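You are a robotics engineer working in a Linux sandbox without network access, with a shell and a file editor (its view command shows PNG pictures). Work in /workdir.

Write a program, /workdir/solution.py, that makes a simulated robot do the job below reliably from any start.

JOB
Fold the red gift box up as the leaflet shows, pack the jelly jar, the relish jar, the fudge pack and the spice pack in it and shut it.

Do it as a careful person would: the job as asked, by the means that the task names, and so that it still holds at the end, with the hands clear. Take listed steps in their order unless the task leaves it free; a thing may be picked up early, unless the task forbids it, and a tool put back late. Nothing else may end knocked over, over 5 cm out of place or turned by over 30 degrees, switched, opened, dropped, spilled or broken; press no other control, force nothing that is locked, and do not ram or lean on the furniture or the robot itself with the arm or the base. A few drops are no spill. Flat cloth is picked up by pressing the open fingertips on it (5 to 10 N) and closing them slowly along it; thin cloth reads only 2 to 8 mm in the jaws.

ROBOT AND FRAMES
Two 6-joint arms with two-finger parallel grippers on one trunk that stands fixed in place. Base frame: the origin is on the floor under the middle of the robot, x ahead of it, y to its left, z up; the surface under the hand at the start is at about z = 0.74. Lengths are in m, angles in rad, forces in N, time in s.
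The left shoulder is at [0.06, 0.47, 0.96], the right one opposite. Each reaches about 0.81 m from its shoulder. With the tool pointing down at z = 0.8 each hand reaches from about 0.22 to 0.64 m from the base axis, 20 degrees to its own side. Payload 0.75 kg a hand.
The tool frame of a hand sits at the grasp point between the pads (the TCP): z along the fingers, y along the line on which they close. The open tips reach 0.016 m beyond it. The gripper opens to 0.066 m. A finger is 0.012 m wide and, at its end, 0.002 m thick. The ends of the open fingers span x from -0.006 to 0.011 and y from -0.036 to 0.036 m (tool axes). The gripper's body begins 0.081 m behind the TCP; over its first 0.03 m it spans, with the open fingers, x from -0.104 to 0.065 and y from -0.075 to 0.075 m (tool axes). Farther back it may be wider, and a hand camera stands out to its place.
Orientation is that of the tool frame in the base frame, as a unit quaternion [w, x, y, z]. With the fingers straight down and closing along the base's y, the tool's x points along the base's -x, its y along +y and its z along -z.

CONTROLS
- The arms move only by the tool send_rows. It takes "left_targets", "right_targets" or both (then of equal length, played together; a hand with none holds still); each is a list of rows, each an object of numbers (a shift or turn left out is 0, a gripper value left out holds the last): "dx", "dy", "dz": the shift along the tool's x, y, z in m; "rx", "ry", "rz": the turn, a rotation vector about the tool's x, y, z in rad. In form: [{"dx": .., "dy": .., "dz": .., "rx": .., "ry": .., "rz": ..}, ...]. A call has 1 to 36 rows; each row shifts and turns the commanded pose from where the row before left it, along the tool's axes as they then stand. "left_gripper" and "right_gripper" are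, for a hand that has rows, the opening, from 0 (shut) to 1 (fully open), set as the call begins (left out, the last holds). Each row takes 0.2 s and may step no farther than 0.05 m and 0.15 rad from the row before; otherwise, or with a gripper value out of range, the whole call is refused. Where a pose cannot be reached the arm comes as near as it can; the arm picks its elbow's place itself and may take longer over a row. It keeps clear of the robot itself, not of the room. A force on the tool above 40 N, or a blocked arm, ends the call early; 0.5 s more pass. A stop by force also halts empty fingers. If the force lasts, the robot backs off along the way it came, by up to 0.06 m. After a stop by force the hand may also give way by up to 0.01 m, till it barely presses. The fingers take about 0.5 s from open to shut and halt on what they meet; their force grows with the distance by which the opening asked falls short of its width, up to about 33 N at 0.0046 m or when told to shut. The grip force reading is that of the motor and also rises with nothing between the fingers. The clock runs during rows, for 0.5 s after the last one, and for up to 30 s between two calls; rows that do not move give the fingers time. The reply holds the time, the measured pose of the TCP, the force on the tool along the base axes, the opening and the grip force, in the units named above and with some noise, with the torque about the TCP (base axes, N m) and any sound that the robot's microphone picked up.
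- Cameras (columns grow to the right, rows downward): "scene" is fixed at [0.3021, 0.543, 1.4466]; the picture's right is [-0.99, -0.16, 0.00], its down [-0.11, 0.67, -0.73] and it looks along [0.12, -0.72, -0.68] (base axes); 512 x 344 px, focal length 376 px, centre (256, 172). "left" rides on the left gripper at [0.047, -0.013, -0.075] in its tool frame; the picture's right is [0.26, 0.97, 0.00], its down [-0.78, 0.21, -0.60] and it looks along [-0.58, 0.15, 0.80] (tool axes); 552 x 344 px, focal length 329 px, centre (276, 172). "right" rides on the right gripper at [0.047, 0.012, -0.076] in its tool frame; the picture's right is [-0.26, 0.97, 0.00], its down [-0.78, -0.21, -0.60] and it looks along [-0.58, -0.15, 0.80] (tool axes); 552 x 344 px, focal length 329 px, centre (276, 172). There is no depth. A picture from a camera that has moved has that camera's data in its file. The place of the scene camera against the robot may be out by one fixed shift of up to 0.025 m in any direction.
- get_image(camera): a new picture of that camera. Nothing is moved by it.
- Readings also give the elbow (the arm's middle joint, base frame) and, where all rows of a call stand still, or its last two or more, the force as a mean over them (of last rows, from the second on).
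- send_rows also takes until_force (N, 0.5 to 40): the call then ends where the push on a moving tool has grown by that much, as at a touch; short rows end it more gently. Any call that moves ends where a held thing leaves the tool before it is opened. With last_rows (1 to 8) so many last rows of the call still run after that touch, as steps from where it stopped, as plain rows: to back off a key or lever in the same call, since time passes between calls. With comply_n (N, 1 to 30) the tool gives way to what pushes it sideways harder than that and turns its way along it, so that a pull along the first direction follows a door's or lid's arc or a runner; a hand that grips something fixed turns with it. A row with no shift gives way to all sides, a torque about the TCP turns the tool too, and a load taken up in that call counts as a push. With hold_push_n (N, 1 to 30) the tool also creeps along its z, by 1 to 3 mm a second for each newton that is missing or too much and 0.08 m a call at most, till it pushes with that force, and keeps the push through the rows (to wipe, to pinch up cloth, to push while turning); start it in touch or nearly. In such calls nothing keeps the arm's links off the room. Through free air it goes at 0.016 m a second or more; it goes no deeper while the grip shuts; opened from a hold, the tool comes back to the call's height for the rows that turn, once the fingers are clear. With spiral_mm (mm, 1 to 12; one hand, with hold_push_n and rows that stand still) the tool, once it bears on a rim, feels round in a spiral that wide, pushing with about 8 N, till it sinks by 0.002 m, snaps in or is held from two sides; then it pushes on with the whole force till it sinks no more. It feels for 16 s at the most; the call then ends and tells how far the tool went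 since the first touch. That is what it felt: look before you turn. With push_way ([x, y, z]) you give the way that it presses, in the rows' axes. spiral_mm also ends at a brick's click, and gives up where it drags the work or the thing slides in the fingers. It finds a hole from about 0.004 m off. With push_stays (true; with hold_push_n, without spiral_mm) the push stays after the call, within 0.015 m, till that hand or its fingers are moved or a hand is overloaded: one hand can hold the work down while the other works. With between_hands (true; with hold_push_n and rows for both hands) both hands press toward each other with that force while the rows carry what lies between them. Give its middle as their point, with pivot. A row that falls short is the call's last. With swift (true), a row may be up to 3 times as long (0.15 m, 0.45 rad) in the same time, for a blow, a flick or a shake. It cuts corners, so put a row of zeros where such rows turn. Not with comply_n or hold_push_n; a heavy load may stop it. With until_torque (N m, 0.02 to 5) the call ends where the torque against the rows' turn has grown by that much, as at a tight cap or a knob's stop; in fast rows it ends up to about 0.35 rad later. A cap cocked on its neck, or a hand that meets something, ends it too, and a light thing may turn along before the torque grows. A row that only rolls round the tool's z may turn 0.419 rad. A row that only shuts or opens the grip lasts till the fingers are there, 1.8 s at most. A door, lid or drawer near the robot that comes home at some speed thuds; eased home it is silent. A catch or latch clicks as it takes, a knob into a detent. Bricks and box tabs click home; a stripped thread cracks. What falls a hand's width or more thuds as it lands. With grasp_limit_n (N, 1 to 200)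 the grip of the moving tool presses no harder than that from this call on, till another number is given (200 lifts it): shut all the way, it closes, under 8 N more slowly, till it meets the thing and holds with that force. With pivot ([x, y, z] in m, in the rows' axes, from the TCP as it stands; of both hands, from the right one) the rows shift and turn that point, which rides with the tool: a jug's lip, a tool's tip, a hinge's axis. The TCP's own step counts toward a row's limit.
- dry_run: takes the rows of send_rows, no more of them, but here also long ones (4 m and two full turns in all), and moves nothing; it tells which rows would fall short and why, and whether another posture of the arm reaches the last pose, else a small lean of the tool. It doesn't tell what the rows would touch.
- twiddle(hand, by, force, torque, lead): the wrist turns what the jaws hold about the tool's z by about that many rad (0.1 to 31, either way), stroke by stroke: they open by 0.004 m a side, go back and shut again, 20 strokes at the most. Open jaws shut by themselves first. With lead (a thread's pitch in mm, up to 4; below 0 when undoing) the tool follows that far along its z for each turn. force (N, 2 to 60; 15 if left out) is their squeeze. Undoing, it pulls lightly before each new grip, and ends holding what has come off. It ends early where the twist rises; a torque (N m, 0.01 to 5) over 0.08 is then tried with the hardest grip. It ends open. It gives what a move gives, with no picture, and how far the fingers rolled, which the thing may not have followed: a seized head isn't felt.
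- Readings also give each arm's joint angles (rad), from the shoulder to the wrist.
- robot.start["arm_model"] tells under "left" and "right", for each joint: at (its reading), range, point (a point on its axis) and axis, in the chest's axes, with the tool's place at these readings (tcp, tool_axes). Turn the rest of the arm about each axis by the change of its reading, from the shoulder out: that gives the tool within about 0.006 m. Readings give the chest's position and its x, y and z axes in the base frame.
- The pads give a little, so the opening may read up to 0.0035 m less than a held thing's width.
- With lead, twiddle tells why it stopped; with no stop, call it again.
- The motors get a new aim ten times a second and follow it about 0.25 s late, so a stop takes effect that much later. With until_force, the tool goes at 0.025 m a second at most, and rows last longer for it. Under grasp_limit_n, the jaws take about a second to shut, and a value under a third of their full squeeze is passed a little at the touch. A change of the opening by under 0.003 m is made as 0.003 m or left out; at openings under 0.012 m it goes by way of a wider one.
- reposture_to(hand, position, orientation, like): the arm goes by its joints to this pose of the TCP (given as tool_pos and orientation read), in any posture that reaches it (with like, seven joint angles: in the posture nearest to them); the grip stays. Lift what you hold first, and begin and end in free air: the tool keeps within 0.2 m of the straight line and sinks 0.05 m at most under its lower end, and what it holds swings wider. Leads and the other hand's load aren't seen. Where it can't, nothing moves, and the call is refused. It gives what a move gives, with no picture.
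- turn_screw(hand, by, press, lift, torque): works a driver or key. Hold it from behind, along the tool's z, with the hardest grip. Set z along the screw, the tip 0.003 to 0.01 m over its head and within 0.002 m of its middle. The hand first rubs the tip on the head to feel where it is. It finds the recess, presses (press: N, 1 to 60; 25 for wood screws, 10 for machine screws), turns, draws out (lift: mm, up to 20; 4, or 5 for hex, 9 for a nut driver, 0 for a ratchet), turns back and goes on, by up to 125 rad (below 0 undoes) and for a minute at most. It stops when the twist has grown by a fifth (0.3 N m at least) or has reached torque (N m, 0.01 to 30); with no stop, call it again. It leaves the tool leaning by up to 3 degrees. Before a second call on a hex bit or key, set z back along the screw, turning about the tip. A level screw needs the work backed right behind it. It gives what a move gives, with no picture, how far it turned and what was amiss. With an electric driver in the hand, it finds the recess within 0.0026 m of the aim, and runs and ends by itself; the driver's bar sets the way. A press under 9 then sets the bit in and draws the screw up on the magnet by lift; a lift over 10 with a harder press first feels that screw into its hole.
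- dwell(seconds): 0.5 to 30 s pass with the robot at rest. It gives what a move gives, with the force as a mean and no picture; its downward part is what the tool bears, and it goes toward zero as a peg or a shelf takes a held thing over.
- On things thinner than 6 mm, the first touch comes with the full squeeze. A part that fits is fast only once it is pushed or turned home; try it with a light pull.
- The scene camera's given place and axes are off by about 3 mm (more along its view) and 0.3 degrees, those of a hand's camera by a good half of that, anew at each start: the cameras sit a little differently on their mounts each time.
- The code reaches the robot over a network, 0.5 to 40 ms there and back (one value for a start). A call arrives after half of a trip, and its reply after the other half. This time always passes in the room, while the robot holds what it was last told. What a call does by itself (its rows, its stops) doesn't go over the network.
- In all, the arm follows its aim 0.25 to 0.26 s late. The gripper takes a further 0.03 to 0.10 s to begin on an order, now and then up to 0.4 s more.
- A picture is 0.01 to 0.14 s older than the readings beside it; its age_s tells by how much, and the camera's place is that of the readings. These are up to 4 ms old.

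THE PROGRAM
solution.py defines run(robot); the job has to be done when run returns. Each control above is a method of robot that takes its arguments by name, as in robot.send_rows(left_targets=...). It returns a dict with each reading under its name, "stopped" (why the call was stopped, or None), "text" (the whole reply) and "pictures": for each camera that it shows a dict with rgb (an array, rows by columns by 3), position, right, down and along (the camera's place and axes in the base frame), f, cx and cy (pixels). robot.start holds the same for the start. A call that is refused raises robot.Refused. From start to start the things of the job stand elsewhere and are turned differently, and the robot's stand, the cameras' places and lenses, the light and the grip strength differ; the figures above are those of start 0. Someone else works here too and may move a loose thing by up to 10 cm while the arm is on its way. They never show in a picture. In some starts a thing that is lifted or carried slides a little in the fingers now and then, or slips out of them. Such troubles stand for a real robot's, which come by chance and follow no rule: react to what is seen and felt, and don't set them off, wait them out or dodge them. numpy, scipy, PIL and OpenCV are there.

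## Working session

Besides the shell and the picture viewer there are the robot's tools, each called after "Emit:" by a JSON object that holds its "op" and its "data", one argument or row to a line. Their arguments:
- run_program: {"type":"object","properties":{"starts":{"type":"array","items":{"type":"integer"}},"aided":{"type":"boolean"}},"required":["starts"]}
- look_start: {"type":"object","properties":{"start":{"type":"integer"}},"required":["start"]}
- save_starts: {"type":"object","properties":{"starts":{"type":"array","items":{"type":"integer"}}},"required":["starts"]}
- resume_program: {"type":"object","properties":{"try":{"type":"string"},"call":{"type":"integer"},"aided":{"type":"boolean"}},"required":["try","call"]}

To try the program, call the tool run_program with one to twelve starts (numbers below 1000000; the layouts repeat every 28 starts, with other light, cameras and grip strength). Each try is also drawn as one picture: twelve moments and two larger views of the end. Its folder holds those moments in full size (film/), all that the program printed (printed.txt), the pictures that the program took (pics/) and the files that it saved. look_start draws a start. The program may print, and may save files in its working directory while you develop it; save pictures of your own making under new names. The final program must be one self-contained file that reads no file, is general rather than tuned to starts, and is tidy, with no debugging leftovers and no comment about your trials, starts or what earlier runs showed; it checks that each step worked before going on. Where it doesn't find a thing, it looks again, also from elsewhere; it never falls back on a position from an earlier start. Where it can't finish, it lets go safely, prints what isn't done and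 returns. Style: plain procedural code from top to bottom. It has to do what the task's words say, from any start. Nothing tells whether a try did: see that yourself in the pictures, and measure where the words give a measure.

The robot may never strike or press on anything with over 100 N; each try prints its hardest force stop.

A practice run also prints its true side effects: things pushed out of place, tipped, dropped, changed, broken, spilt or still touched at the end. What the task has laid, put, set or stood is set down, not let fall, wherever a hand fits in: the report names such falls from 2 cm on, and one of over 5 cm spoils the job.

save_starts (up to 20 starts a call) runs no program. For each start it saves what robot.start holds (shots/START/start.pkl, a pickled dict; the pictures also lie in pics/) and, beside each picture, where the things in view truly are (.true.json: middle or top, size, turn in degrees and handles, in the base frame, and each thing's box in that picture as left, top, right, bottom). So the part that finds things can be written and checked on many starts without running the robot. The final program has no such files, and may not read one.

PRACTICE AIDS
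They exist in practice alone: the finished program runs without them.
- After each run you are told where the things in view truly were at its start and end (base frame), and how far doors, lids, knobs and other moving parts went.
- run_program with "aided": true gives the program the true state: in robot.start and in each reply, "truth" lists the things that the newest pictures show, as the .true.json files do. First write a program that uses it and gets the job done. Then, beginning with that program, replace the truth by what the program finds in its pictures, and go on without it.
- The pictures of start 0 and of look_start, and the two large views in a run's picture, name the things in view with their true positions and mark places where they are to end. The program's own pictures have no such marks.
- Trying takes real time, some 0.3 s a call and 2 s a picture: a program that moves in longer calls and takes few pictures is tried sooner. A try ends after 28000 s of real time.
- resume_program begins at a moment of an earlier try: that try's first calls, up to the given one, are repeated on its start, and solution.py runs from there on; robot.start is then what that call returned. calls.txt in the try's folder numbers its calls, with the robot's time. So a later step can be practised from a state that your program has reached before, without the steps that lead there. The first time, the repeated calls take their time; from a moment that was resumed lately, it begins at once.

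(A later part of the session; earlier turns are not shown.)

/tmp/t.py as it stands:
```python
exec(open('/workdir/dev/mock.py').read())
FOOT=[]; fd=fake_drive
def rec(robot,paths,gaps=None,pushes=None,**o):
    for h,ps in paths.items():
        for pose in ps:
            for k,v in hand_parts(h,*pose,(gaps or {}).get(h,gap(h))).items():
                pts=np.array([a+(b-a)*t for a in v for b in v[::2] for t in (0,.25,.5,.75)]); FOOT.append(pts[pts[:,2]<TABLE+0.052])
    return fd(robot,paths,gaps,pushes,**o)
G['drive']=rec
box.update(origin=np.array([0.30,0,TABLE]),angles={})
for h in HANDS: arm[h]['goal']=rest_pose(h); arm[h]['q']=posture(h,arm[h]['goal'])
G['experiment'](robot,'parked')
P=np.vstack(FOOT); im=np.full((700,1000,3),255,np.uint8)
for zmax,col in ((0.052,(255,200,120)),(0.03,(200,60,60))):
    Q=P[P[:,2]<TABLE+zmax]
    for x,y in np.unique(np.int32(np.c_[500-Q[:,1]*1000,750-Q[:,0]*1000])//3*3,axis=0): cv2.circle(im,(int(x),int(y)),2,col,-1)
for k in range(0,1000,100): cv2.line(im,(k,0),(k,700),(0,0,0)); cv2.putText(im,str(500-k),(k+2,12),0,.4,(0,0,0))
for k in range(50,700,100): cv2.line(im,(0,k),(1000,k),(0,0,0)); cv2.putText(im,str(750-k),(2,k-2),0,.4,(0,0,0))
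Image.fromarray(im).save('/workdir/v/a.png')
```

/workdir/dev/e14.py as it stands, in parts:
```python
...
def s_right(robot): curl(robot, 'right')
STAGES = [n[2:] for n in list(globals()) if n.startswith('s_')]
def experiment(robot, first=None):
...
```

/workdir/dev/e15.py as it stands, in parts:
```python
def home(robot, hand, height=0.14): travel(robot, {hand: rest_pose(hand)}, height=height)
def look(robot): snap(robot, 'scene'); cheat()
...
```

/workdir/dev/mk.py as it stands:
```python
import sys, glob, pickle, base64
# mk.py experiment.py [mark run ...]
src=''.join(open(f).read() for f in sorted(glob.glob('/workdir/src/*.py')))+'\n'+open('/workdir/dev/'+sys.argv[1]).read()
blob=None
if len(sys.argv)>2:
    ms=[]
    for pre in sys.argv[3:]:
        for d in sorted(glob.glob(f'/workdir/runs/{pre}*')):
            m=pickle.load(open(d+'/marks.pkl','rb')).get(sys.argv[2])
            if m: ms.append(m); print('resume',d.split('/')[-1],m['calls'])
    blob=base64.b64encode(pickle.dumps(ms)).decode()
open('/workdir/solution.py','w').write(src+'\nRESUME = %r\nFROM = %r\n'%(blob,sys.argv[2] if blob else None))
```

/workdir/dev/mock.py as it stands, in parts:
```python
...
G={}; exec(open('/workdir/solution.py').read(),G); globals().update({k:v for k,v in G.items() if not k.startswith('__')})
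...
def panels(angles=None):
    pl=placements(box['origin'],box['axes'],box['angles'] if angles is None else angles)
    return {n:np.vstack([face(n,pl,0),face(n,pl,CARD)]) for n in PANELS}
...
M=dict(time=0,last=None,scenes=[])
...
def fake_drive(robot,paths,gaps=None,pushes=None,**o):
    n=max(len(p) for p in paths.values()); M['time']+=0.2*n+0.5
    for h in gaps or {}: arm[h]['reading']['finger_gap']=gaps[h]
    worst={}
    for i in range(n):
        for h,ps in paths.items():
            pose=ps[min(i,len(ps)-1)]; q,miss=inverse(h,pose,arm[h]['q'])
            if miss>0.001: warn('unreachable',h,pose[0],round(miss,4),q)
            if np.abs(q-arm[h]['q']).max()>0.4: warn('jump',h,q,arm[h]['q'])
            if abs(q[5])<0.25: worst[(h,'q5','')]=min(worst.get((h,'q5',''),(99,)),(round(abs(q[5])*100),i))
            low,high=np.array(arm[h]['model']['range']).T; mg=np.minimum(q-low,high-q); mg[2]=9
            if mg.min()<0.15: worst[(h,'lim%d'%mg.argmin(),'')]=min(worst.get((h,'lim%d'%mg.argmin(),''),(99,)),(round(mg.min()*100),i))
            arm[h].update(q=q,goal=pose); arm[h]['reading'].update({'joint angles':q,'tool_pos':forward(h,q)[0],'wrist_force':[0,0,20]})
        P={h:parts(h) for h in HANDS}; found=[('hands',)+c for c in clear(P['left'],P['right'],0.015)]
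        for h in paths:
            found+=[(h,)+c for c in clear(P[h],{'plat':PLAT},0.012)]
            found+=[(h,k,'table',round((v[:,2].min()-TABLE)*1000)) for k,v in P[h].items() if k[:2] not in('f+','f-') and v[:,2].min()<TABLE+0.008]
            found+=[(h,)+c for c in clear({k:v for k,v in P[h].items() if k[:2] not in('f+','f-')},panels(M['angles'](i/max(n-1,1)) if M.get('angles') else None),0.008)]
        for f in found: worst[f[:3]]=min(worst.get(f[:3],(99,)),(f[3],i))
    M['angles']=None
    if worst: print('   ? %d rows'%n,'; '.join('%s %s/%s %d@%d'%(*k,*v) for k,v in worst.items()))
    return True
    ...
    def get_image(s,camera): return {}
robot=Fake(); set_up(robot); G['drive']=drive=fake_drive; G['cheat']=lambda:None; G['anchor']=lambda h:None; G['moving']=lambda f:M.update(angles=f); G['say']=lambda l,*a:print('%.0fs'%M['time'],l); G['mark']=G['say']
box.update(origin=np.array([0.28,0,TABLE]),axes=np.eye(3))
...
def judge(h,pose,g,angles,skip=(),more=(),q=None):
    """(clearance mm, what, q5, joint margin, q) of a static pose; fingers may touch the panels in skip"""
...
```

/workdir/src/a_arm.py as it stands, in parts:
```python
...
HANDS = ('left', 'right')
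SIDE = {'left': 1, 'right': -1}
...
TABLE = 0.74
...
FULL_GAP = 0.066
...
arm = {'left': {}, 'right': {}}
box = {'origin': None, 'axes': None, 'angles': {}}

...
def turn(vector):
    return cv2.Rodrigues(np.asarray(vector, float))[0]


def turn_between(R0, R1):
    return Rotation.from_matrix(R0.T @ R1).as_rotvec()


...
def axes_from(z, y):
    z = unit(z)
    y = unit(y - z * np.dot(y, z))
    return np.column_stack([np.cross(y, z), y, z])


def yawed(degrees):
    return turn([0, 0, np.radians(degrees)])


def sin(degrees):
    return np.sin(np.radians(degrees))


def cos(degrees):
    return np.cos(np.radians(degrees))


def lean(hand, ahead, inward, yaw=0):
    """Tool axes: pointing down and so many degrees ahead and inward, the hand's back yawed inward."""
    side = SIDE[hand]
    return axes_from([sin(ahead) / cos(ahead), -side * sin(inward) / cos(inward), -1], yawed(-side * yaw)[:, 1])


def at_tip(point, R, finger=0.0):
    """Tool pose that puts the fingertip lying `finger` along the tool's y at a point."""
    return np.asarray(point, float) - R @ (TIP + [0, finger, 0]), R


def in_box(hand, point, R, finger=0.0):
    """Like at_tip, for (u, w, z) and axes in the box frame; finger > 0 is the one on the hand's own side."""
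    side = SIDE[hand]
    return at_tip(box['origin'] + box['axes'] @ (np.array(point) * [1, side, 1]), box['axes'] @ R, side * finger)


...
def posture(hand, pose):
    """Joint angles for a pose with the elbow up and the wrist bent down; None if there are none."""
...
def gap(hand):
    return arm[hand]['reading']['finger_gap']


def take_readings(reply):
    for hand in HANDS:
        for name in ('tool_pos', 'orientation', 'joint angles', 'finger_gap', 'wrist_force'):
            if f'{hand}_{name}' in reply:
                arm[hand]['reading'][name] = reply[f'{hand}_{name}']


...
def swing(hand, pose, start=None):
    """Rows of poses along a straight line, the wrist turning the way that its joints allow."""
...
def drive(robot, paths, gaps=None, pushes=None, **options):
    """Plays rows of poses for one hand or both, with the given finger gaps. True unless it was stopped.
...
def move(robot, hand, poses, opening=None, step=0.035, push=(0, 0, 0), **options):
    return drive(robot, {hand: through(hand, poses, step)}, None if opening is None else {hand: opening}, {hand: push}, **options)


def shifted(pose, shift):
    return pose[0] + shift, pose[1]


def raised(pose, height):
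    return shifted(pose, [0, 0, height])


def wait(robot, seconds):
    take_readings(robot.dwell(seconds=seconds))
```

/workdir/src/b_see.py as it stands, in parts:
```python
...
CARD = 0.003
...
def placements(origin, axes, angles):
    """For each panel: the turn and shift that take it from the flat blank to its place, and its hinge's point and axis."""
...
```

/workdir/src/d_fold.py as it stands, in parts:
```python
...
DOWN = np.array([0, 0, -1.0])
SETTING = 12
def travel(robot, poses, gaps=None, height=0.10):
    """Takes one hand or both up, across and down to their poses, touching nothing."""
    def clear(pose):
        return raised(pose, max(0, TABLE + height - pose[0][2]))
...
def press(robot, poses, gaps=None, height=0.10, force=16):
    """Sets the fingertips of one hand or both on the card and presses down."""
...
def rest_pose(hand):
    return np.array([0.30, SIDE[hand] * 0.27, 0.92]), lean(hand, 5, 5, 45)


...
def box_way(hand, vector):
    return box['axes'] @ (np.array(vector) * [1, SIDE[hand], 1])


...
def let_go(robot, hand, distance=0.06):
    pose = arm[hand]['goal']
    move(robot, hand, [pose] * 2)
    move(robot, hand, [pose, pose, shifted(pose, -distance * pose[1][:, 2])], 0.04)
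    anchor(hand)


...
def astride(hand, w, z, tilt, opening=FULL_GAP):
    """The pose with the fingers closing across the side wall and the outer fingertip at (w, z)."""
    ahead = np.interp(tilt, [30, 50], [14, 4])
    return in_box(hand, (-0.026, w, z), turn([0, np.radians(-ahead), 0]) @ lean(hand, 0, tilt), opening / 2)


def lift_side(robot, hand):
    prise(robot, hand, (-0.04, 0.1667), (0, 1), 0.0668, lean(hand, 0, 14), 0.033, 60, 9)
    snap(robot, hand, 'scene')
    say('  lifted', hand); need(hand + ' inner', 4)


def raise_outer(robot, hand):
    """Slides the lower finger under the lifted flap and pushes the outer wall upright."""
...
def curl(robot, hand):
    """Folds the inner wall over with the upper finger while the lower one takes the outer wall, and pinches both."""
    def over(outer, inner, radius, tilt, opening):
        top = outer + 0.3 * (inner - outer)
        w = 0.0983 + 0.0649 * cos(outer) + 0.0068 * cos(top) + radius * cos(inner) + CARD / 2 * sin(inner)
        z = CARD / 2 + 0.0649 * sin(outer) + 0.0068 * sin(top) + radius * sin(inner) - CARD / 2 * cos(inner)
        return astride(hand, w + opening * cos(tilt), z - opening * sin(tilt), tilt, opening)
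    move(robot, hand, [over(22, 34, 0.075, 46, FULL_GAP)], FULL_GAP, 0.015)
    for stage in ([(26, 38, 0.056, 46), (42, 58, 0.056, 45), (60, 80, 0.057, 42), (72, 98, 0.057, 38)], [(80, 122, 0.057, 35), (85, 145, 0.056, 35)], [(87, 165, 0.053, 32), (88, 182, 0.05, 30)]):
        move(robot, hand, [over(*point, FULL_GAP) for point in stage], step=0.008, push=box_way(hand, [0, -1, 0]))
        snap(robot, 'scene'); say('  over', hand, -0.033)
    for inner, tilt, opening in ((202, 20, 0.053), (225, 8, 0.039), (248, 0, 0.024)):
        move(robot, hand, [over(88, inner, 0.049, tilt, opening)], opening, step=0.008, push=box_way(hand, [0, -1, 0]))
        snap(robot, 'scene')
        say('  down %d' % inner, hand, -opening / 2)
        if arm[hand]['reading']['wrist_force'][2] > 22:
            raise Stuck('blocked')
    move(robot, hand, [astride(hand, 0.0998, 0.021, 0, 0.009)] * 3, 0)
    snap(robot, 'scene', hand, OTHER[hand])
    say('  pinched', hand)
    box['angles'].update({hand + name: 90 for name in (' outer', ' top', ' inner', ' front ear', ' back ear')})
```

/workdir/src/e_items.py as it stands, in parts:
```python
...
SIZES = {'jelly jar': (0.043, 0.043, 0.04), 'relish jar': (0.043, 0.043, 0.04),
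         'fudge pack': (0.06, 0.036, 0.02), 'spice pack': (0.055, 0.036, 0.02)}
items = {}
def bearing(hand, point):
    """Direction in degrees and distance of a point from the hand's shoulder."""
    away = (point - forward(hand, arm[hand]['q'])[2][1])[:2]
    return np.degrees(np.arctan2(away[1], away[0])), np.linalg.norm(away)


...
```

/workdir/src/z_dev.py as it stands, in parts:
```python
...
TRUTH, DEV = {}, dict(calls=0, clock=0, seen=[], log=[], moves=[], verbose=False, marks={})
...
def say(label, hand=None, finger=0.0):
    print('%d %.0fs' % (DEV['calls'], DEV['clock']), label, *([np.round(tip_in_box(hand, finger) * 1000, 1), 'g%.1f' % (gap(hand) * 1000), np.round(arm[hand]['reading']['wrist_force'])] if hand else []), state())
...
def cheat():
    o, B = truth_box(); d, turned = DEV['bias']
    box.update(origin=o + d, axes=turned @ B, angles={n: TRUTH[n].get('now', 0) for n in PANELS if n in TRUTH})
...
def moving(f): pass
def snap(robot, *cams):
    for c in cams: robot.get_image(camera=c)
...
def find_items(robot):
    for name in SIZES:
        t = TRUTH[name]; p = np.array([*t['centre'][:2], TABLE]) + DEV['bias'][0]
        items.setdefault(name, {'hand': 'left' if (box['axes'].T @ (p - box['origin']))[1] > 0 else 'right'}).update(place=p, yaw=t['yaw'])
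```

```bash
cd /workdir; python3 - <<'E'
s=open('src/d_fold.py').read()
i=s.index("    move(robot, hand, [astride(hand, 0.0998, 0.021, 0, 0.009)] * 3, 0)")
s=s[:i]+'''    move(robot, hand, [astride(hand, 0.1008, 0.016, 0, 0.024)] * 3)
    high, low = astride(hand, 0.0998, 0.017, 0, 0.009), astride(hand, 0.0998, 0.007, 0, 0.009)
    move(robot, hand, [high] * 4, 0)
    say('  pinched', hand)
    move(robot, hand, [high] * 3, 0, grasp_limit_n=5)
    say('  light', hand)
    move(robot, hand, [high, low, low, low], step=0.003, push=DOWN * 10)
    snap(robot, hand); say('  slid', hand)
    move(robot, hand, [low] * 3, 0.04, grasp_limit_n=200)
    snap(robot, hand); say('  open', hand)
    box['angles'].update({hand + name: 90 for name in (' outer', ' top', ' inner', ' front ear', ' back ear')})


def seat(robot, hand):
    """Presses the rolled wall's top down."""
    pose = in_box(hand, (-0.012, 0.093, 0.068), turn([0, np.radians(-12), 0]) @ lean(hand, 0, 5, -90))
    press(robot, {hand: pose}, {hand: 0.03}, 0.11, 16)
    snap(robot, hand); say('  pressed', hand)
    move(robot, hand, [pose, raised(pose, 0.03)])
    snap(robot, hand); say('  off', hand)
'''
open('src/d_fold.py','w').write(s)
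E
cp dev/e14.py dev/e15.py; cat >> dev/e15.py <<'E'
def s_right(robot):
    curl(robot, 'right'); cheat(); seat(robot, 'right'); let_go(robot, 'left'); home(robot, 'left'); home(robot, 'right'); look(robot)
E
python3 dev/mk.py e15.py; python3 /tmp/t.py | tail -12; python3 dev/mk.py e15.py held 031_start3
```

```text
323s   light
   ? 7 rows right block/lid 6@0; right block/right wing 6@0
325s   slid
   ? 3 rows right block/lid 6@0; right block/right wing 6@0
326s   open
   ? 4 rows right block/lid 6@0; right block/right wing 6@0; right block/tuck 6@1
   ? 16 rows right block/tuck 3@0
333s   pressed
334s   off
   ? 2 rows left rail/left wing 2@0
   ? 4 rows left rail/left wing 2@0
346s right
resume 031_start3 196
```

Emit:
{"op": "resume_program", "data": {
  "try": "031_start3",
  "call": 196,
  "aided": true
}}

```text
start 3: the program ran to its end; ended at 439 s after 33 calls; force stops 0; side effects: none; picture: runs/034_start3/film.png
truly, at the start (base frame, m): red gift box middle [0.305, -0.045, 0.741], turned -96.0 degrees; jelly jar middle [0.422, 0.243, 0.76], turned 3.0 degrees; red gift box inside top [0.309, -0.046, 0.743], turned -96.0 degrees; relish jar middle [0.455, -0.271, 0.76], turned 12.0 degrees; fudge pack middle [0.574, 0.194, 0.75], turned 5.0 degrees; spice pack middle [0.546, -0.253, 0.75], turned -39.0 degrees; red gift box right outer wall middle [0.291, -0.176, 0.741], turned to 0.0 degrees (shut 90.0, open 0.0); red gift box right back ear middle [0.386, -0.179, 0.741], turned to 0.0 degrees (shut 90.0, open 0.0); red gift box right wall top middle [0.287, -0.211, 0.741], turned to 0.0 degrees (shut 90.0, open 0.0); red gift box back wall middle [0.401, -0.056, 0.741], turned to -0.0 degrees (shut 90.0, open 0.0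); red gift box right inner wall middle [0.283, -0.246, 0.741], turned to 0.0 degrees (shut 90.0, open 0.0); red gift box left wall top middle [0.323, 0.121, 0.741], turned to 0.0 degrees (shut 90.0, open 0.0); red gift box left inner wall middle [0.327, 0.156, 0.741], turned to 0.0 degrees (shut 90.0, open 0.0); red gift box left outer wall middle [0.319, 0.085, 0.741], turned to 0.0 degrees (shut 90.0, open 0.0); red gift box right front ear middle [0.197, -0.158, 0.741], turned to -0.0 degrees (shut 90.0, open 0.0); red gift box front wall middle [0.209, -0.035, 0.741], turned to 0.0 degrees (shut 90.0, open 0.0)
truly, at the end (base frame, m): red gift box middle [0.423, 0.007, 0.741], turned -80.0 degrees; jelly jar middle [0.603, 0.301, 0.76], turned 18.0 degrees; red gift box inside top [0.427, 0.008, 0.743], turned -80.0 degrees; relish jar middle [0.601, -0.303, 0.76], turned 3.0 degrees; fudge pack middle [0.598, 0.198, 0.75], turned -28.0 degrees; spice pack middle [0.591, -0.202, 0.75], turned 27.0 degrees; red gift box left inner wall middle [0.388, 0.206, 0.742], turned to 0.3 degrees (shut 90.0, open 0.0); red gift box left lid wing middle [0.465, 0.127, 0.87], turned to 1.4 degrees (shut 90.0, open 0.0); red gift box left wall top middle [0.394, 0.171, 0.742], turned to -0.3 degrees (shut 90.0, open 0.0); red gift box left front ear middle [0.371, 0.094, 0.774], turned to 90.3 degrees (shut 90.0, open 0.0); red gift box left outer wall middle [0.401, 0.136, 0.742], turned to 0.0 degrees (shut 90.0, open 0.0); red gift box right front ear middle [0.404, -0.093, 0.774], turned to 89.6 degrees (shut 90.0, open 0.0); red gift box right wall top middle [0.44, -0.087, 0.807], turned to 84.3 degrees (shut 90.0, open 0.0); red gift box left back ear middle [0.441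, 0.107, 0.773], turned to 89.5 degrees (shut 90.0, open 0.0); red gift box right outer wall middle [0.441, -0.09, 0.774], turned to 89.6 degrees (shut 90.0, open 0.0); red gift box right inner wall middle [0.439, -0.083, 0.775], turned to 95.0 degrees (shut 90.0, open 0.0)
truly, parts that move: red gift box right outer wall turns from 90 (shut) to 0 (open) degrees: 0 at the start, 0 to 90.4 on the way, 89.6 at the end; red gift box right back ear turns from 90 (shut) to 0 (open) degrees: 0 at the start, 0 to 90 on the way, 89.6 at the end; red gift box right wall top turns from 90 (shut) to 0 (open) degrees: 0 at the start, 0 to 93.5 on the way, 84.3 at the end; red gift box back wall turns from 90 (shut) to 0 (open) degrees: -0 at the start, -0 to 90.4 on the way, 90.3 at the end; red gift box right inner wall turns from 90 (shut) to 0 (open) degrees: 0 at the start, 0 to 111.2 on the way, 95 at the end; red gift box left wall top turns from 90 (shut) to 0 (open) degrees: 0 at the start, -0.4 to 0 on the way, -0.3 at the end; red gift box left inner wall turns from 90 (shut) to 0 (open) degrees: 0 at the start, 0 to 0.3 on the way, 0.3 at the end; red gift box left outer wall turns from 90 (shut) to 0 (open) degrees: 0 at the start, 0 to 0.3 on the way, 0 at the end
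199 405s   over [-35.4 114.7 124.4] g65.9 [ 2. -0. -7.] front=83? back=90 lfe=90 lbe=90 rfe=91 rbe=90 ro=72? rt=7 ri=17 | 428 2 742 y2 t0
201 407s   over [-35.4  61.  104.3] g65.9 [-6. -9.  4.] front=83? back=90 lfe=90 lbe=90 rfe=91 rbe=90 ro=90 rt=17 ri=31 | 428 2 741 y2 t0
203 409s   over [-35.3  47.9  72.2] g66.1 [-4. -4.  5.] front=83 back=90 lfe=90? lbe=90 rfe=91 rbe=90 ro=88 rt=53 ri=39 | 428 3 741 y2 t0
205 410s   down 202 [-34.1  49.8  54.8] g53.1 [-8. -8.  5.] front=83 back=90 lfe=90 lbe=90 rfe=91 rbe=90 ro=90 rt=71 ri=40 | 428 3 741 y2 t0
207 411s   down 225 [-29.7  59.   39.8] g37.1 [-7. -8.  5.] front=84 back=90 lfe=90? lbe=90 rfe=92 rbe=90 ro=90 rt=87 ri=49 | 428 4 741 y2 t0
209 412s   down 248 [-27.6  72.8  27.9] g22.1 [-5. -8.  4.] front=85 back=90 lfe=90? lbe=90 rfe=90 rbe=90 ro=89 rt=94 ri=69 | 429 5 741 y2 t0
211 414s   pinched [-26.7  93.1  19.5] g8.3 [ 9. 15. -2.] front=84 back=90 lfe=90? lbe=90 rfe=90 rbe=90 ro=90 rt=69 ri=111 | 429 3 741 y2 t0
212 415s   light [-26.8  93.4  19.5] g8.8 [ 8. 13. -2.] front=84 back=90 lfe=90? lbe=90 rfe=90 rbe=90 ro=90 rt=69 ri=111 | 428 3 741 y2 t0
   ! call 213 ['heard: click, click']
214 417s   slid [-28.4  95.1   6.5] g9.2 [-1.  0. 14.] front=84 back=90 lfe=90? lbe=90 rfe=90 rbe=90 ro=90 rt=81 ri=99 | 428 2 741 y3 t0
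216 418s   open [-23.2 101.1   5.7] g40.1 [ 1.  1. -4.] front=88 back=90 lfe=90? lbe=90 rfe=90 rbe=90 ro=90 rt=80 ri=99 | 429 4 742 y2 t0
220 425s   pressed [-13.1  92.5  70.5] g29.5 [-0. -1. 24.] front=88? back=90 lfe=90? lbe=90 rfe=90 rbe=90 ro=90 rt=84 ri=95 | 429 4 741 y2 t0
222 426s   off [-13.5  92.   95.1] g30.1 [ 1.  2. -8.] front=88? back=90 lfe=90? lbe=90 rfe=90 rbe=90 ro=90 rt=84 ri=95 | 429 4 742 y2 t0
229 439s == right front=88? back=90? lfe=90 lbe=90 rfe=90 rbe=90? ro=90 rt=84 ri=95 | 423 7 741 y10 t0
```

```bash
cd /workdir; python3 - <<'E'
s=open('src/d_fold.py').read()
i=s.index("    move(robot, hand, [low] * 3, 0.04, grasp_limit_n=200)")
s=s[:i]+'''    move(robot, hand, [low] * 3, 0, push=DOWN * 10, grasp_limit_n=200)
    box['angles'].update({hand + name: 90 for name in (' outer', ' top', ' inner', ' front ear', ' back ear')}, front=90, back=90)
'''
s=s.replace("    say('  light', hand)\n","")
open('src/d_fold.py','w').write(s)
s=open('dev/e14.py').read()
s=s.replace("STAGES =","""def s_louter(robot):
    let_go(robot, 'left', 0.11); snap(robot, 'scene'); cheat(); say('  free'); lift_side(robot, 'left'); cheat(); raise_outer(robot, 'left'); cheat()
def s_left(robot):
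    curl(robot, 'left')
    for h in HANDS: let_go(robot, h, 0.085); home(robot, h); look(robot); say('  home')
    snap(robot, *HANDS)
STAGES =""")
open('dev/e14.py','w').write(s)
E
python3 dev/mk.py e14.py; python3 /tmp/t.py | tail -32; python3 dev/mk.py e14.py held 031_start3
```

```text
   ? 5 rows right block/lid 6@0; right block/right wing 6@0
336s   butt
   ? 11 rows right block/lid 6@0; right block/right wing 6@0
339s   up
   ? 6 rows right block/lid 6@0; right block/right wing 6@0
341s   lifted
354s   up
357s   away
357s louter
363s   over
365s   over
366s   over
   ? 2 rows left block/left wing 5@1
367s   down 202
   ? 2 rows left block/lid 6@1; left block/left wing 5@0
368s   down 225
   ? 2 rows left block/lid 6@0; left block/left wing 5@0
369s   down 248
   ? 3 rows left block/lid 6@0; left block/left wing 6@0
   ? 4 rows left block/lid 6@0; left block/left wing 6@0
371s   pinched
   ? 3 rows left block/lid 6@0; left block/left wing 6@0
   ? 7 rows left block/lid 6@0; left block/left wing 6@0
374s   slid
   ? 3 rows left block/lid 6@0; left block/left wing 6@0
   ? 2 rows left block/lid 6@0; left block/left wing 6@0
   ? 5 rows left block/lid 6@0; left block/left wing 6@0
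381s   home
   ? 2 rows right block/lid 6@0; right block/right wing 6@0
   ? 5 rows right block/lid 6@0; right block/right wing 6@0
387s   home
387s left
resume 031_start3 196
```

Emit:
{"op": "resume_program", "data": {
  "try": "031_start3",
  "call": 196,
  "aided": true
}}

```text
start 3: the program ran to its end; ended at 484 s after 69 calls; force stops 0; side effects: none; picture: runs/035_start3/film.png
truly, at the start (base frame, m): red gift box middle [0.305, -0.045, 0.741], turned -96.0 degrees; jelly jar middle [0.422, 0.243, 0.76], turned 3.0 degrees; red gift box inside top [0.309, -0.046, 0.743], turned -96.0 degrees; relish jar middle [0.455, -0.271, 0.76], turned 12.0 degrees; fudge pack middle [0.574, 0.194, 0.75], turned 5.0 degrees; spice pack middle [0.546, -0.253, 0.75], turned -39.0 degrees; red gift box right outer wall middle [0.291, -0.176, 0.741], turned to 0.0 degrees (shut 90.0, open 0.0); red gift box right back ear middle [0.386, -0.179, 0.741], turned to 0.0 degrees (shut 90.0, open 0.0); red gift box right wall top middle [0.287, -0.211, 0.741], turned to 0.0 degrees (shut 90.0, open 0.0); red gift box back wall middle [0.401, -0.056, 0.741], turned to -0.0 degrees (shut 90.0, open 0.0); red gift box right inner wall middle [0.283, -0.246, 0.741], turned to 0.0 degrees (shut 90.0, open 0.0); red gift box left wall top middle [0.323, 0.121, 0.741], turned to 0.0 degrees (shut 90.0, open 0.0); red gift box left inner wall middle [0.327, 0.156, 0.741], turned to 0.0 degrees (shut 90.0, open 0.0); red gift box left outer wall middle [0.319, 0.085, 0.741], turned to 0.0 degrees (shut 90.0, open 0.0); red gift box right front ear middle [0.197, -0.158, 0.741], turned to -0.0 degrees (shut 90.0, open 0.0); red gift box front wall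 middle [0.209, -0.035, 0.741], turned to 0.0 degrees (shut 90.0, open 0.0)
truly, at the end (base frame, m): red gift box middle [0.433, 0.004, 0.741], turned -88.0 degrees; jelly jar middle [0.603, 0.301, 0.76], turned 18.0 degrees; red gift box inside top [0.437, 0.004, 0.743], turned -88.0 degrees; relish jar middle [0.601, -0.303, 0.76], turned 3.0 degrees; fudge pack middle [0.598, 0.198, 0.75], turned -28.0 degrees; spice pack middle [0.591, -0.202, 0.75], turned 27.0 degrees; red gift box left wall top middle [0.429, 0.099, 0.808], turned to 69.4 degrees (shut 90.0, open 0.0); red gift box left front ear middle [0.393, 0.098, 0.774], turned to 89.6 degrees (shut 90.0, open 0.0); red gift box left lid wing middle [0.492, 0.118, 0.87], turned to 0.1 degrees (shut 90.0, open 0.0); red gift box right wall top middle [0.437, -0.091, 0.807], turned to 87.2 degrees (shut 90.0, open 0.0); red gift box left outer wall middle [0.429, 0.102, 0.774], turned to 89.9 degrees (shut 90.0, open 0.0); red gift box right lid wing middle [0.5, -0.105, 0.87], turned to 0.2 degrees (shut 90.0, open 0.0); red gift box left inner wall middle [0.429, 0.095, 0.777], turned to 109.1 degrees (shut 90.0, open 0.0); red gift box right outer wall middle [0.437, -0.094, 0.774], turned to 89.6 degrees (shut 90.0, open 0.0); red gift box right inner wall middle [0.437, -0.087, 0.775], turned to 92.2 degrees (shut 90.0, open 0.0); red gift box front wall middle [0.368, 0.002, 0.774], turned to 87.3 degrees (shut 90.0, open 0.0)
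truly, parts that move: red gift box right outer wall turns from 90 (shut) to 0 (open) degrees: 0 at the start, 0 to 90.4 on the way, 89.6 at the end; red gift box right back ear turns from 90 (shut) to 0 (open) degrees: 0 at the start, 0 to 90 on the way, 89.6 at the end; red gift box right wall top turns from 90 (shut) to 0 (open) degrees: 0 at the start, 0 to 98.3 on the way, 87.2 at the end; red gift box back wall turns from 90 (shut) to 0 (open) degrees: -0 at the start, -0 to 90.2 on the way, 90.2 at the end; red gift box right inner wall turns from 90 (shut) to 0 (open) degrees: 0 at the start, 0 to 110.3 on the way, 92.2 at the end; red gift box left wall top turns from 90 (shut) to 0 (open) degrees: 0 at the start, -8.5 to 99.3 on the way, 69.4 at the end; red gift box left inner wall turns from 90 (shut) to 0 (open) degrees: 0 at the start, -15.2 to 109.2 on the way, 109.1 at the end; red gift box left outer wall turns from 90 (shut) to 0 (open) degrees: 0 at the start, -0.1 to 90.4 on the way, 89.9 at the end
741 y2 t0
221 429s   butt [-40.7 240.1  -0.1] g66.1 [-12.  23.  21.] front=87 back=90? lfe=90 lbe=90? rfe=90 rbe=90 ro=90 rt=82 ri=98 | 429 9 742 y3 t0
223 432s   up [-36.3 213.   53.9] g66.1 [-12.  17.  10.] front=88 back=90? lfe=90 lbe=90 lt=9 li=46 rfe=90 rbe=90? ro=90 rt=82 ri=98 | 431 8 741 y2 t0
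226 434s   lifted [-40.5 214.9  47. ] g65.9 [11. -6. -5.] front=88 back=90? lfe=90 lbe=90? li=19 rfe=90 rbe=90? ro=90 rt=83 ri=98 | 431 7 742 y2 t0
231 448s   up [-18.8 108.   49.6] g66.1 [-2.  8.  6.] front=88? back=90? lfe=90 lbe=90 lo=80 lt=-8 li=-15 rfe=90 rbe=90? ro=90 rt=84 ri=96 | 430 7 741 y3 t0
234 451s   away [-27.9 244.2  21.1] g65.9 [  9.  -3. -10.] front=88 back=90? lfe=90? lbe=90? lo=33 rfe=90 rbe=90 ro=90 rt=85 ri=96 | 430 7 742 y3 t0
234 451s == louter front=88 back=90? lfe=90? lbe=90? lo=33 rfe=90 rbe=90 ro=90 rt=85 ri=96 | 430 7 742 y3 t0
237 456s   over [-35.4 114.3 125.8] g65.9 [-1.  2. -4.] front=88 back=90? lfe=90 lbe=90? lo=78 lt=3 li=7 rfe=90 rbe=90 ro=90 rt=86 ri=95 | 430 7 743 y3 t1
239 459s   over [-35.5  61.2 102.7] g65.7 [-8. 10.  4.] front=88? back=90? lfe=90 lbe=90 lo=90 lt=20 li=31 rfe=90 rbe=90 ro=90 rt=86 ri=94 | 430 7 743 y3 t1
241 460s   over [-35.1  48.7  71. ] g65.9 [-4.  6.  7.] front=88? back=90? lfe=90 lbe=90 lo=90 lt=59 li=32 rfe=90 rbe=90 ro=90 rt=86 ri=94 | 431 7 741 y3 t0
243 461s   down 202 [-33.3  51.4  53.1] g52.9 [-6.  9.  4.] front=88? back=90? lfe=90 lbe=90 lo=90 lt=81 li=31 rfe=90 rbe=90 ro=90 rt=86 ri=94 | 430 7 741 y3 t0
245 462s   down 225 [-29.   59.4  38. ] g39.1 [-7.  9.  5.] front=88? back=90? lfe=90 lbe=90 lo=90 lt=99 li=34 rfe=90 rbe=90 ro=90 rt=87 ri=94 | 431 5 741 y3 t0
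247 463s   down 248 [-25.9  73.6  28.2] g23.4 [-5.  8.  6.] front=88? back=90? lfe=90 lbe=90 lo=90 lt=99 li=60 rfe=90 rbe=90 ro=90 rt=87 ri=93 | 433 4 741 y2 t0
249 467s   pinched [-25.3  88.9  23.9] g16.6 [  6. -11.   2.] front=88? back=90? lfe=90 lbe=90 lo=89 lt=79 li=91 rfe=90 rbe=90 ro=90 rt=87 ri=93 | 433 4 741 y2 t0
252 470s   slid [-26.2  88.   13.1] g19.1 [-1. -2. 18.] front=88 back=90? lfe=90 lbe=90? lo=89 lt=78 li=91 rfe=90 rbe=90? ro=90 rt=87 ri=93 | 433 4 741 y2 t0
258 477s   home front=87 back=90 lfe=90 lbe=90? lo=90? lt=69? li=109 rfe=90 rbe=90? ro=90 rt=88 ri=92 | 433 4 742 y2 t0
263 484s   home front=87? back=90? lfe=90 lbe=90? lo=90 lt=69 li=109 rfe=90 rbe=90? ro=90 rt=87 ri=92 | 433 4 741 y2 t0
265 484s == left front=87 back=90? lfe=90 lbe=90? lo=90 lt=69 li=109 rfe=90? rbe=90? ro=90 rt=87 ri=92 | 433 4 741 y2 t0
```

```bash
cd /workdir; cat dev/geo.py | head -40; cat > /tmp/p.py <<'E'
exec(open('/workdir/dev/mock.py').read())
box.update(origin=np.array([0.43,0,TABLE]))
A={'front':88,'back':90}; A.update({h+n:90 for h in HANDS for n in(' outer',' top',' inner',' front ear',' back ear')})
for h in HANDS:
  print(h)
  for name,u,w,g,zs,tilts in (('jar',0.031,0.032,0.05,(0.028,0.033),(15,20,24,28)),('pack',-0.022,0.029,0.043,(0.024,),(0,4,8))):
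    for z in zs:
        for t in tilts:
          out=[]
          for hd in (0,-12,12):
            R=yawed(SIDE[h]*hd)@lean(h,t,0,180); p=box['origin']+[u,SIDE[h]*w,z]
            j=judge(h,(p,R),g,A); out.append(str(j[:3] if j else None))
          print(name,z,t,' '.join(out))
E
python3 /tmp/p.py | sed 's/np.float64//g' | head -13
```

```text
from scipy.spatial import ConvexHull
from PIL import Image
def boxpts(x, y, z): return np.array([[a, b, c] for a in x for b in y for c in z], float)
def cyl(a, b, r, n=10):
    f = frame(b - a, [0.3, 0.5, 0.81]); t = np.arange(n) * 2 * np.pi / n
    ring = r * (np.outer(np.cos(t), f[:, 0]) + np.outer(np.sin(t), f[:, 1]))
    return np.vstack([a + ring, b + ring])
FING = np.array([[-1, 0, 16], [8.6, 0, 16], [-1, 1, 16], [8.6, 1, 16], [-17, 18, -24], [18, 18, -24], [-27, 6, -50], [23, 6, -44], [-27, 26, -50], [23, 25, -44],
                   [-30, 7, -60], [28, 7, -56], [-30, 27, -60], [28, 27, -56], [-30, 7, -75], [28, 7, -75], [-30, 27, -75], [28, 27, -75]]) / 1000
def hand_parts(h, p, R, gap, q=None):
    s = 1 if h == 'left' else -1
    L = {'f+': FING + [0, gap / 2, 0], 'f-': (FING + [0, gap / 2, 0]) * [1, -1, 1], 'rail': boxpts((-.03, .03), (-.078, .078), (-.075, -.11)),
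         'cam': boxpts((.03, .066), (-s * .013 - .014, -s * .013 + .014), (-.074, -.103)), 'block': boxpts((-.11, -.03), (-.025, .025), (-.098, -.15)),
         'wrist': boxpts((-.032, .032), (-.036, .036), (-.11, -.22))}
    out = {k: v @ R.T + p for k, v in L.items()}
    if q is not None:
        pts = fk(MODEL[h], q)[2]; out['fore'] = cyl(pts[3], pts[5], 0.035); out['upper'] = cyl(pts[1], pts[3], 0.045)
    return out
def panel_parts(o, B, ang):
    F = panel_frames(ang); out = {}
    for n in NAMES:
        p = outline(n); P = np.vstack([np.c_[p, np.full(len(p), z)] for z in (0, CARD)])
        out[n] = (P @ F[n][0].T + F[n][1]) @ B.T + o
    return out
def gjk(A, Bq, it=40):
    """distance between hulls (Frank-Wolfe style); 0 when they overlap"""
    from scipy.optimize import nnls
    D = (A[:, None] - Bq[None]).reshape(-1, 3)
    w, _ = nnls(np.vstack([D.T, np.full(len(D), 10.)]), np.r_[0, 0, 0, 10.], maxiter=2000)
    return np.linalg.norm(w @ D)
PLAT = boxpts((-0.2, 0.18), (-0.7, 0.7), (0.79, 0.833))
def clear(parts, others, below=0.012):
    out = []
    for a, A in parts.items():
        for b, Bq in others.items():
            if (A.min(0) - Bq.max(0)).max() > below or (Bq.min(0) - A.max(0)).max() > below: continue
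            d = gjk(A, Bq)
            if d < below: out.append((a, b, round(d * 1000)))
    return out
def draw(groups, eye, at, size=(520, 400), f=700):
left
jar 0.028 15 ((0, 'cam', 'lid'), (1.02), (0.24)) ((0, 'cam', 'lid'), (0.95), (0.27)) ((0, 'cam', 'lid'), (1.12), (0.19))
jar 0.028 20 ((0, 'cam', 'lid'), (0.94), (0.27)) ((0, 'cam', 'lid'), (0.83), (0.31)) ((0, 'cam', 'lid'), (1.06), (0.22))
jar 0.028 24 ((1, 'cam', 'lid'), (0.88), (0.29)) ((0, 'cam', 'lid'), (0.75), (0.33)) ((2, 'cam', 'lid'), (1.02), (0.23))
jar 0.028 28 ((6, 'f-', 'left inner'), (0.83), (0.3)) ((0, 'f-', 'left inner'), (0.68), (0.35)) ((8, 'cam', 'lid'), (0.99), (0.24))
jar 0.033 15 ((0, 'cam', 'lid'), (1.03), (0.24)) ((0, 'cam', 'lid'), (0.96), (0.28)) ((0, 'cam', 'lid'), (1.12), (0.2))
jar 0.033 20 ((0, 'cam', 'lid'), (0.95), (0.28)) ((0, 'cam', 'lid'), (0.84), (0.31)) ((0, 'cam', 'lid'), (1.07), (0.23))
jar 0.033 24 ((1, 'cam', 'lid'), (0.89), (0.3)) ((0, 'cam', 'lid'), (0.76), (0.34)) ((2, 'cam', 'lid'), (1.03), (0.24))
jar 0.033 28 ((7, 'f-', 'left inner'), (0.84), (0.31)) ((0, 'f-', 'left inner'), (0.69), (0.36)) ((8, 'cam', 'lid'), (1.0), (0.25))
pack 0.024 0 ((5, 'f+', 'floor'), (1.19), (0.23)) ((5, 'f+', 'floor'), (1.19), (0.23)) ((5, 'f+', 'floor'), (1.19), (0.23))
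pack 0.024 4 ((5, 'f+', 'floor'), (1.11), (0.27)) ((5, 'f+', 'floor'), (1.09), (0.28)) ((5, 'f+', 'floor'), (1.13), (0.26))
pack 0.024 8 ((5, 'f+', 'floor'), (1.04), (0.3)) ((2, 'f+', 'front'), (1.0), (0.31)) ((2, 'f-', 'front'), (1.08), (0.28))
right
```

```bash
cd /workdir; python3 - <<'E'
s=open('src/d_fold.py').read()
i=s.index("    move(robot, hand, [astride(hand, 0.1008, 0.016, 0, 0.024)] * 3)")
s=s[:i]+'''    wide, high, low = (astride(hand, 0.0953 + opening / 2, z, 0, opening) for z, opening in ((0.013, 0.026), (0.014, 0.009), (0.005, 0.009)))
    for _ in range(3):
        move(robot, hand, [wide] * 4, 0.026, push=DOWN * 5)
        move(robot, hand, [high] * 4, 0, grasp_limit_n=200)
        say('  pinched', hand)
        move(robot, hand, [high] * 3, 0, grasp_limit_n=5)
        sounds.clear()
        move(robot, hand, [low] * 3, step=0.003, push=DOWN * 10)
        snap(robot, hand); say('  slid', hand)
        if 'click' in sounds:
            break
    move(robot, hand, [low] * 3, 0, push=DOWN * 10, grasp_limit_n=200)
    box['angles'].update({hand + name: 90 for name in (' outer', ' top', ' inner', ' front ear', ' back ear')}, front=90, back=90)
'''
open('src/d_fold.py','w').write(s)
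s=open('src/a_arm.py').read()
s=s.replace("box = {'origin'","sounds = []\nbox = {'origin'")
s=s.replace("def take_readings(reply):\n","def take_readings(reply):\n    sounds.extend(['click'] * reply.get('text', '').count('click'))\n")
open('src/a_arm.py','w').write(s)
s=open('dev/mock.py').read()
s=s.replace("        for f in found:","""        if M.get('skip') is not None:
            for h in paths: found+=[(h,)+c for c in clear({k:v for k,v in P[h].items() if k[:2] in('f+','f-')},{k:v for k,v in panels(M['angles'](i/max(n-1,1)) if M.get('angles') else None).items() if k not in M['skip']},0.006)]
        for f in found:""")
s=s.replace("G['mark']=G['say']","G['mark']=G['say']; G['touching']=lambda *n:M.update(skip=n); sounds.append('click')")
open('dev/mock.py','w').write(s)
E
cat >> src/z_dev.py <<'E'
def touching(*names): pass
E
cat >> src/e_items.py <<'E'


PACKING = {'jelly jar': (0.030, 0.031), 'relish jar': (0.030, 0.031), 'fudge pack': (-0.022, 0.029), 'spice pack': (-0.022, 0.029)}


def packing_grip(hand, name, place, heading):
    """The pose that holds a thing standing at a place, with the camera ahead so that the hand's back clears the lid."""
    if 'jar' in name:
        return place + [0, 0, 0.029], yawed(heading) @ lean(hand, 28, 0, 180)
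    return place + [0, 0, 0.021], yawed(heading) @ lean(hand, 4, 0, 180)


def pack(robot, name):
    hand, place, yaw = (items[name][key] for key in ('hand', 'place', 'yaw'))
    heading = bearing(hand, place)[0] + SIDE[hand] * 25
    if 'pack' in name:
        heading += (yaw - heading + 90) % 180 - 90
    u, w = PACKING[name]
    box_heading = np.degrees(turn_between(np.eye(3), box['axes'])[2])
    start = packing_grip(hand, name, place, heading)
    end = packing_grip(hand, name, box['origin'] + box_way(hand, [u, w, CARD]), box_heading + SIDE[hand] * 4 * ('jar' in name))
    touching('floor')
    travel(robot, {hand: raised(start, 0.05)}, {hand: FULL_GAP}, 0.13)
    snap(robot, hand)
    move(robot, hand, [start, start], step=0.015)
    move(robot, hand, [start] * 5, 0, grasp_limit_n=15)
    say('  took ' + name, hand)
    above = raised(end, 0.085)
    beside = shifted(above, box_way(hand, [-0.02, 0.15, 0]))
    move(robot, hand, [raised(start, 0.085)], step=0.02)
    drive(robot, {hand: swing(hand, beside)})
    move(robot, hand, [shifted(above, box_way(hand, [-0.01, 0, 0])), above], step=0.025)
    snap(robot, hand)
    move(robot, hand, [raised(end, 0.012)], step=0.015)
    move(robot, hand, [end, end], step=0.004)
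    say('  down', hand)
    move(robot, hand, [end] * 3, gap(hand) + 0.008, grasp_limit_n=200)
    move(robot, hand, [above], step=0.015)
    snap(robot, hand, 'scene')
    say('  left it ' + str(TRUTH.get(name, {}).get('centre')), hand)
    travel(robot, {hand: rest_pose(hand)}, height=0.13)
E
cat > src/f_lid.py <<'E'

# ---------------------------------------------------------------- the lid

def lid_place(name, lid, tuck=0):
    return placements(box['origin'], box['axes'], {'back': 90, 'lid': lid, 'tuck': tuck})[name][:2]


def tuck_grip(hand, lid, tuck, out=0.0):
    R, shift = lid_place('tuck', lid, tuck)
    grip = at_tip(R @ [0.285, SIDE[hand] * 0.03, CARD / 2] + shift, R @ axes_from([-cos(35), -SIDE[hand] * sin(35), 0], [0, 0, -SIDE[hand]]))
    return shifted(grip, -out * grip[1][:, 2])


def hold_tuck(robot, hand):
    """Pinches the tuck flap from above, which holds the lid for the other hand."""
    touching('tuck')
    travel(robot, {hand: tuck_grip(hand, 0, 0, 0.06)}, {hand: 0.05}, 0.29)
    move(robot, hand, [tuck_grip(hand, 0, 0)], step=0.015)
    move(robot, hand, [tuck_grip(hand, 0, 0)] * 3, 0)
    say('  holds', hand)


def fold_wing(robot, hand):
    """Sweeps a wing of the lid round with the shut fingers, far enough for it to stay square."""
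    poses, over = [], 143
    for a in np.linspace(-30, over, 17):
        tilt = lean(hand, np.interp(a, [40, 110], [-10, 25]), 55, 180)
        poses.append(in_box(hand, (0.064 - 0.045 * sin(a), 0.087 + 0.045 * cos(a), 0.135), tilt))
    touching(hand + ' wing')
    travel(robot, {hand: shifted(poses[0], box_way(hand, [0, 0.06, 0.03]))}, {hand: 0}, 0.15)
    move(robot, hand, poses[:1], step=0.02)
    moving(lambda s: dict(box['angles'], **{f'{hand} wing': max(0, -30 + (over + 30) * s + 10)}))
    move(robot, hand, poses)
    wait(robot, SETTING)
    snap(robot, 'scene'); say('  over', hand)
    box['angles'][hand + ' wing'] = 88
    back = poses[::-2][:4]
    move(robot, hand, back + [shifted(back[-1], -0.06 * back[-1][1][:, 2])])
    snap(robot, 'scene'); say('  let go', hand)


def crease_tuck(robot, hand):
    """Bends the pinched tuck flap square to the lid and lets it go."""
    moving(lambda s: dict(box['angles'], lid=-8 * s, tuck=98 * s))
    move(robot, hand, [tuck_grip(hand, -8 * s, 98 * s) for s in np.linspace(0, 1, 16)[1:]])
    wait(robot, SETTING / 2)
    snap(robot, 'scene'); say('  bent', hand)
    moving(lambda s: dict(box['angles'], lid=-8 + 8 * s, tuck=98 - 38 * s))
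    move(robot, hand, [tuck_grip(hand, -8 + 8 * s, 98 - 38 * s) for s in np.linspace(0, 1, 6)[1:]])
    box['angles'].update(lid=0, tuck=58)
    let_go(robot, hand)
    snap(robot, 'scene'); say('  let go', hand)


def hold_wall(robot, hand):
    """Presses both fingertips on a side wall's top from outside."""
    touching(hand + ' top', hand + ' outer', hand + ' inner', hand + ' front ear', hand + ' back ear')
    press(robot, {hand: in_box(hand, (-0.02, 0.097, 0.068), lean(hand, 0, 40, -90))}, {hand: 0.05}, 0.12, 14)
    say('  holds', hand)


def on_tuck(hand, lid, tuck, off=0.0):
    R, shift = lid_place('tuck', lid, tuck)
    return at_tip(R @ [0.296, SIDE[hand] * 0.015, -0.004 - off] + shift, box['axes'] @ lean(hand, np.interp(lid + tuck, [60, 170], [-5, 42]), 8))


def tuck_in(robot, hand):
    """Pushes the tuck flap round and down, which brings the lid with it, till the flap is inside the front wall."""
    path = np.array([(0, 58), (15, 68), (32, 82), (46, 98), (55, 112), (62, 112), (68, 108)])
    touching('tuck')
    travel(robot, {hand: on_tuck(hand, 0, 58, 0.02)}, {hand: 0.03}, 0.28)
    for a, b in zip(path, path[1:]):
        moving(lambda s: dict(box['angles'], lid=a[0] + s * (b[0] - a[0]), tuck=a[1] + s * (b[1] - a[1])))
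        move(robot, hand, [on_tuck(hand, *(a + (b - a) * s)) for s in (0.25, 0.5, 0.75, 1)], step=0.01)
        snap(robot, 'scene'); say('  at %d %d' % tuple(b), hand)
    box['angles'].update(lid=68, tuck=103)
    pose = arm[hand]['goal']
    move(robot, hand, [shifted(pose, box_way(hand, [-0.03, 0, 0.01]))], step=0.01)
    snap(robot, 'scene'); say('  off', hand)


def press_lid(robot, hand):
    """Presses the lid down shut."""
    def on_lid(angle, off=0.0):
        R, shift = lid_place('lid', angle)
        return at_tip(R @ [0.236, SIDE[hand] * 0.01, -off] + shift, box['axes'] @ lean(hand, 8, 12))
    touching('lid', 'tuck')
    travel(robot, {hand: on_lid(60, 0.01)}, {hand: 0.05}, 0.17)
    moving(lambda s: dict(box['angles'], lid=68 + 22 * s, tuck=103 - 13 * s))
    move(robot, hand, [on_lid(a) for a in np.linspace(66, 90, 7)], step=0.01)
    box['angles'].update(lid=90, tuck=90)
    say('  down', hand)
    move(robot, hand, [on_lid(90)] * 3, push=DOWN * 10)
    wait(robot, SETTING)
    snap(robot, 'scene'); say('  pressed', hand)
    move(robot, hand, [raised(on_lid(90), 0.05)], step=0.01)
    snap(robot, 'scene'); say('  off', hand)
E
python3 - <<'E'
s=open('/workdir/dev/e14.py').read()
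s=s.replace("STAGES =","""def s_packed(robot):
    for name in SIZES: look(robot); find_items(robot); pack(robot, name)
def s_wings(robot):
    look(robot); hold_tuck(robot, 'left'); fold_wing(robot, 'right'); home(robot, 'right', 0.15); let_go(robot, 'left'); home(robot, 'left', 0.29)
    look(robot); hold_tuck(robot, 'right'); fold_wing(robot, 'left'); home(robot, 'left', 0.15)
def s_creased(robot): crease_tuck(robot, 'right')
def s_shut(robot):
    look(robot); hold_wall(robot, 'left'); tuck_in(robot, 'right'); press_lid(robot, 'right'); let_go(robot, 'left')
    for h in HANDS: home(robot, h)
    wait(robot, 5); look(robot)
STAGES =""")
open('/workdir/dev/e14.py','w').write(s)
E
cat > /tmp/t2.py <<'E'
exec(open('/workdir/dev/mock.py').read())
box.update(origin=np.array([0.43,0,TABLE]))
A={'front':88,'back':90}; A.update({h+n:90 for h in HANDS for n in(' outer',' top',' inner',' front ear',' back ear')}); box['angles']=A
G['find_items']=lambda r:None
for n,h,p in (('jelly jar','left',(.6,.3)),('relish jar','right',(.6,-.3)),('fudge pack','left',(.595,.2)),('spice pack','right',(.595,-.2))): items[n]=dict(hand=h,place=np.array([*p,TABLE]),yaw=-27*SIDE[h])
for h in HANDS: arm[h]['goal']=rest_pose(h); arm[h]['q']=posture(h,arm[h]['goal'])
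G['experiment'](robot,sys.argv[1] if len(sys.argv)>1 else 'left')
E
python3 dev/mk.py e14.py; python3 /tmp/t2.py
```

```text
8s   took jelly jar
16s   down
19s   left it None
33s   took relish jar
41s   down
44s   left it NoneTraceback (most recent call last):
  File "/tmp/t2.py", line 7, in <module>
    G['experiment'](robot,sys.argv[1] if len(sys.argv)>1 else 'left')
    ~~~~~~~~~~~~~~~^^^^^^^^^^^^^^^^^^^^^^^^^^^^^^^^^^^^^^^^^^^^^^^^^^
  File "<string>", line 1122, in experiment
  File "<string>", line 1110, in s_packed
  File "<string>", line 891, in pack
  File "<string>", line 525, in travel
  File "<string>", line 190, in swing
Stuck: the left hand cannot reach [0.6  0.2  0.87]
```

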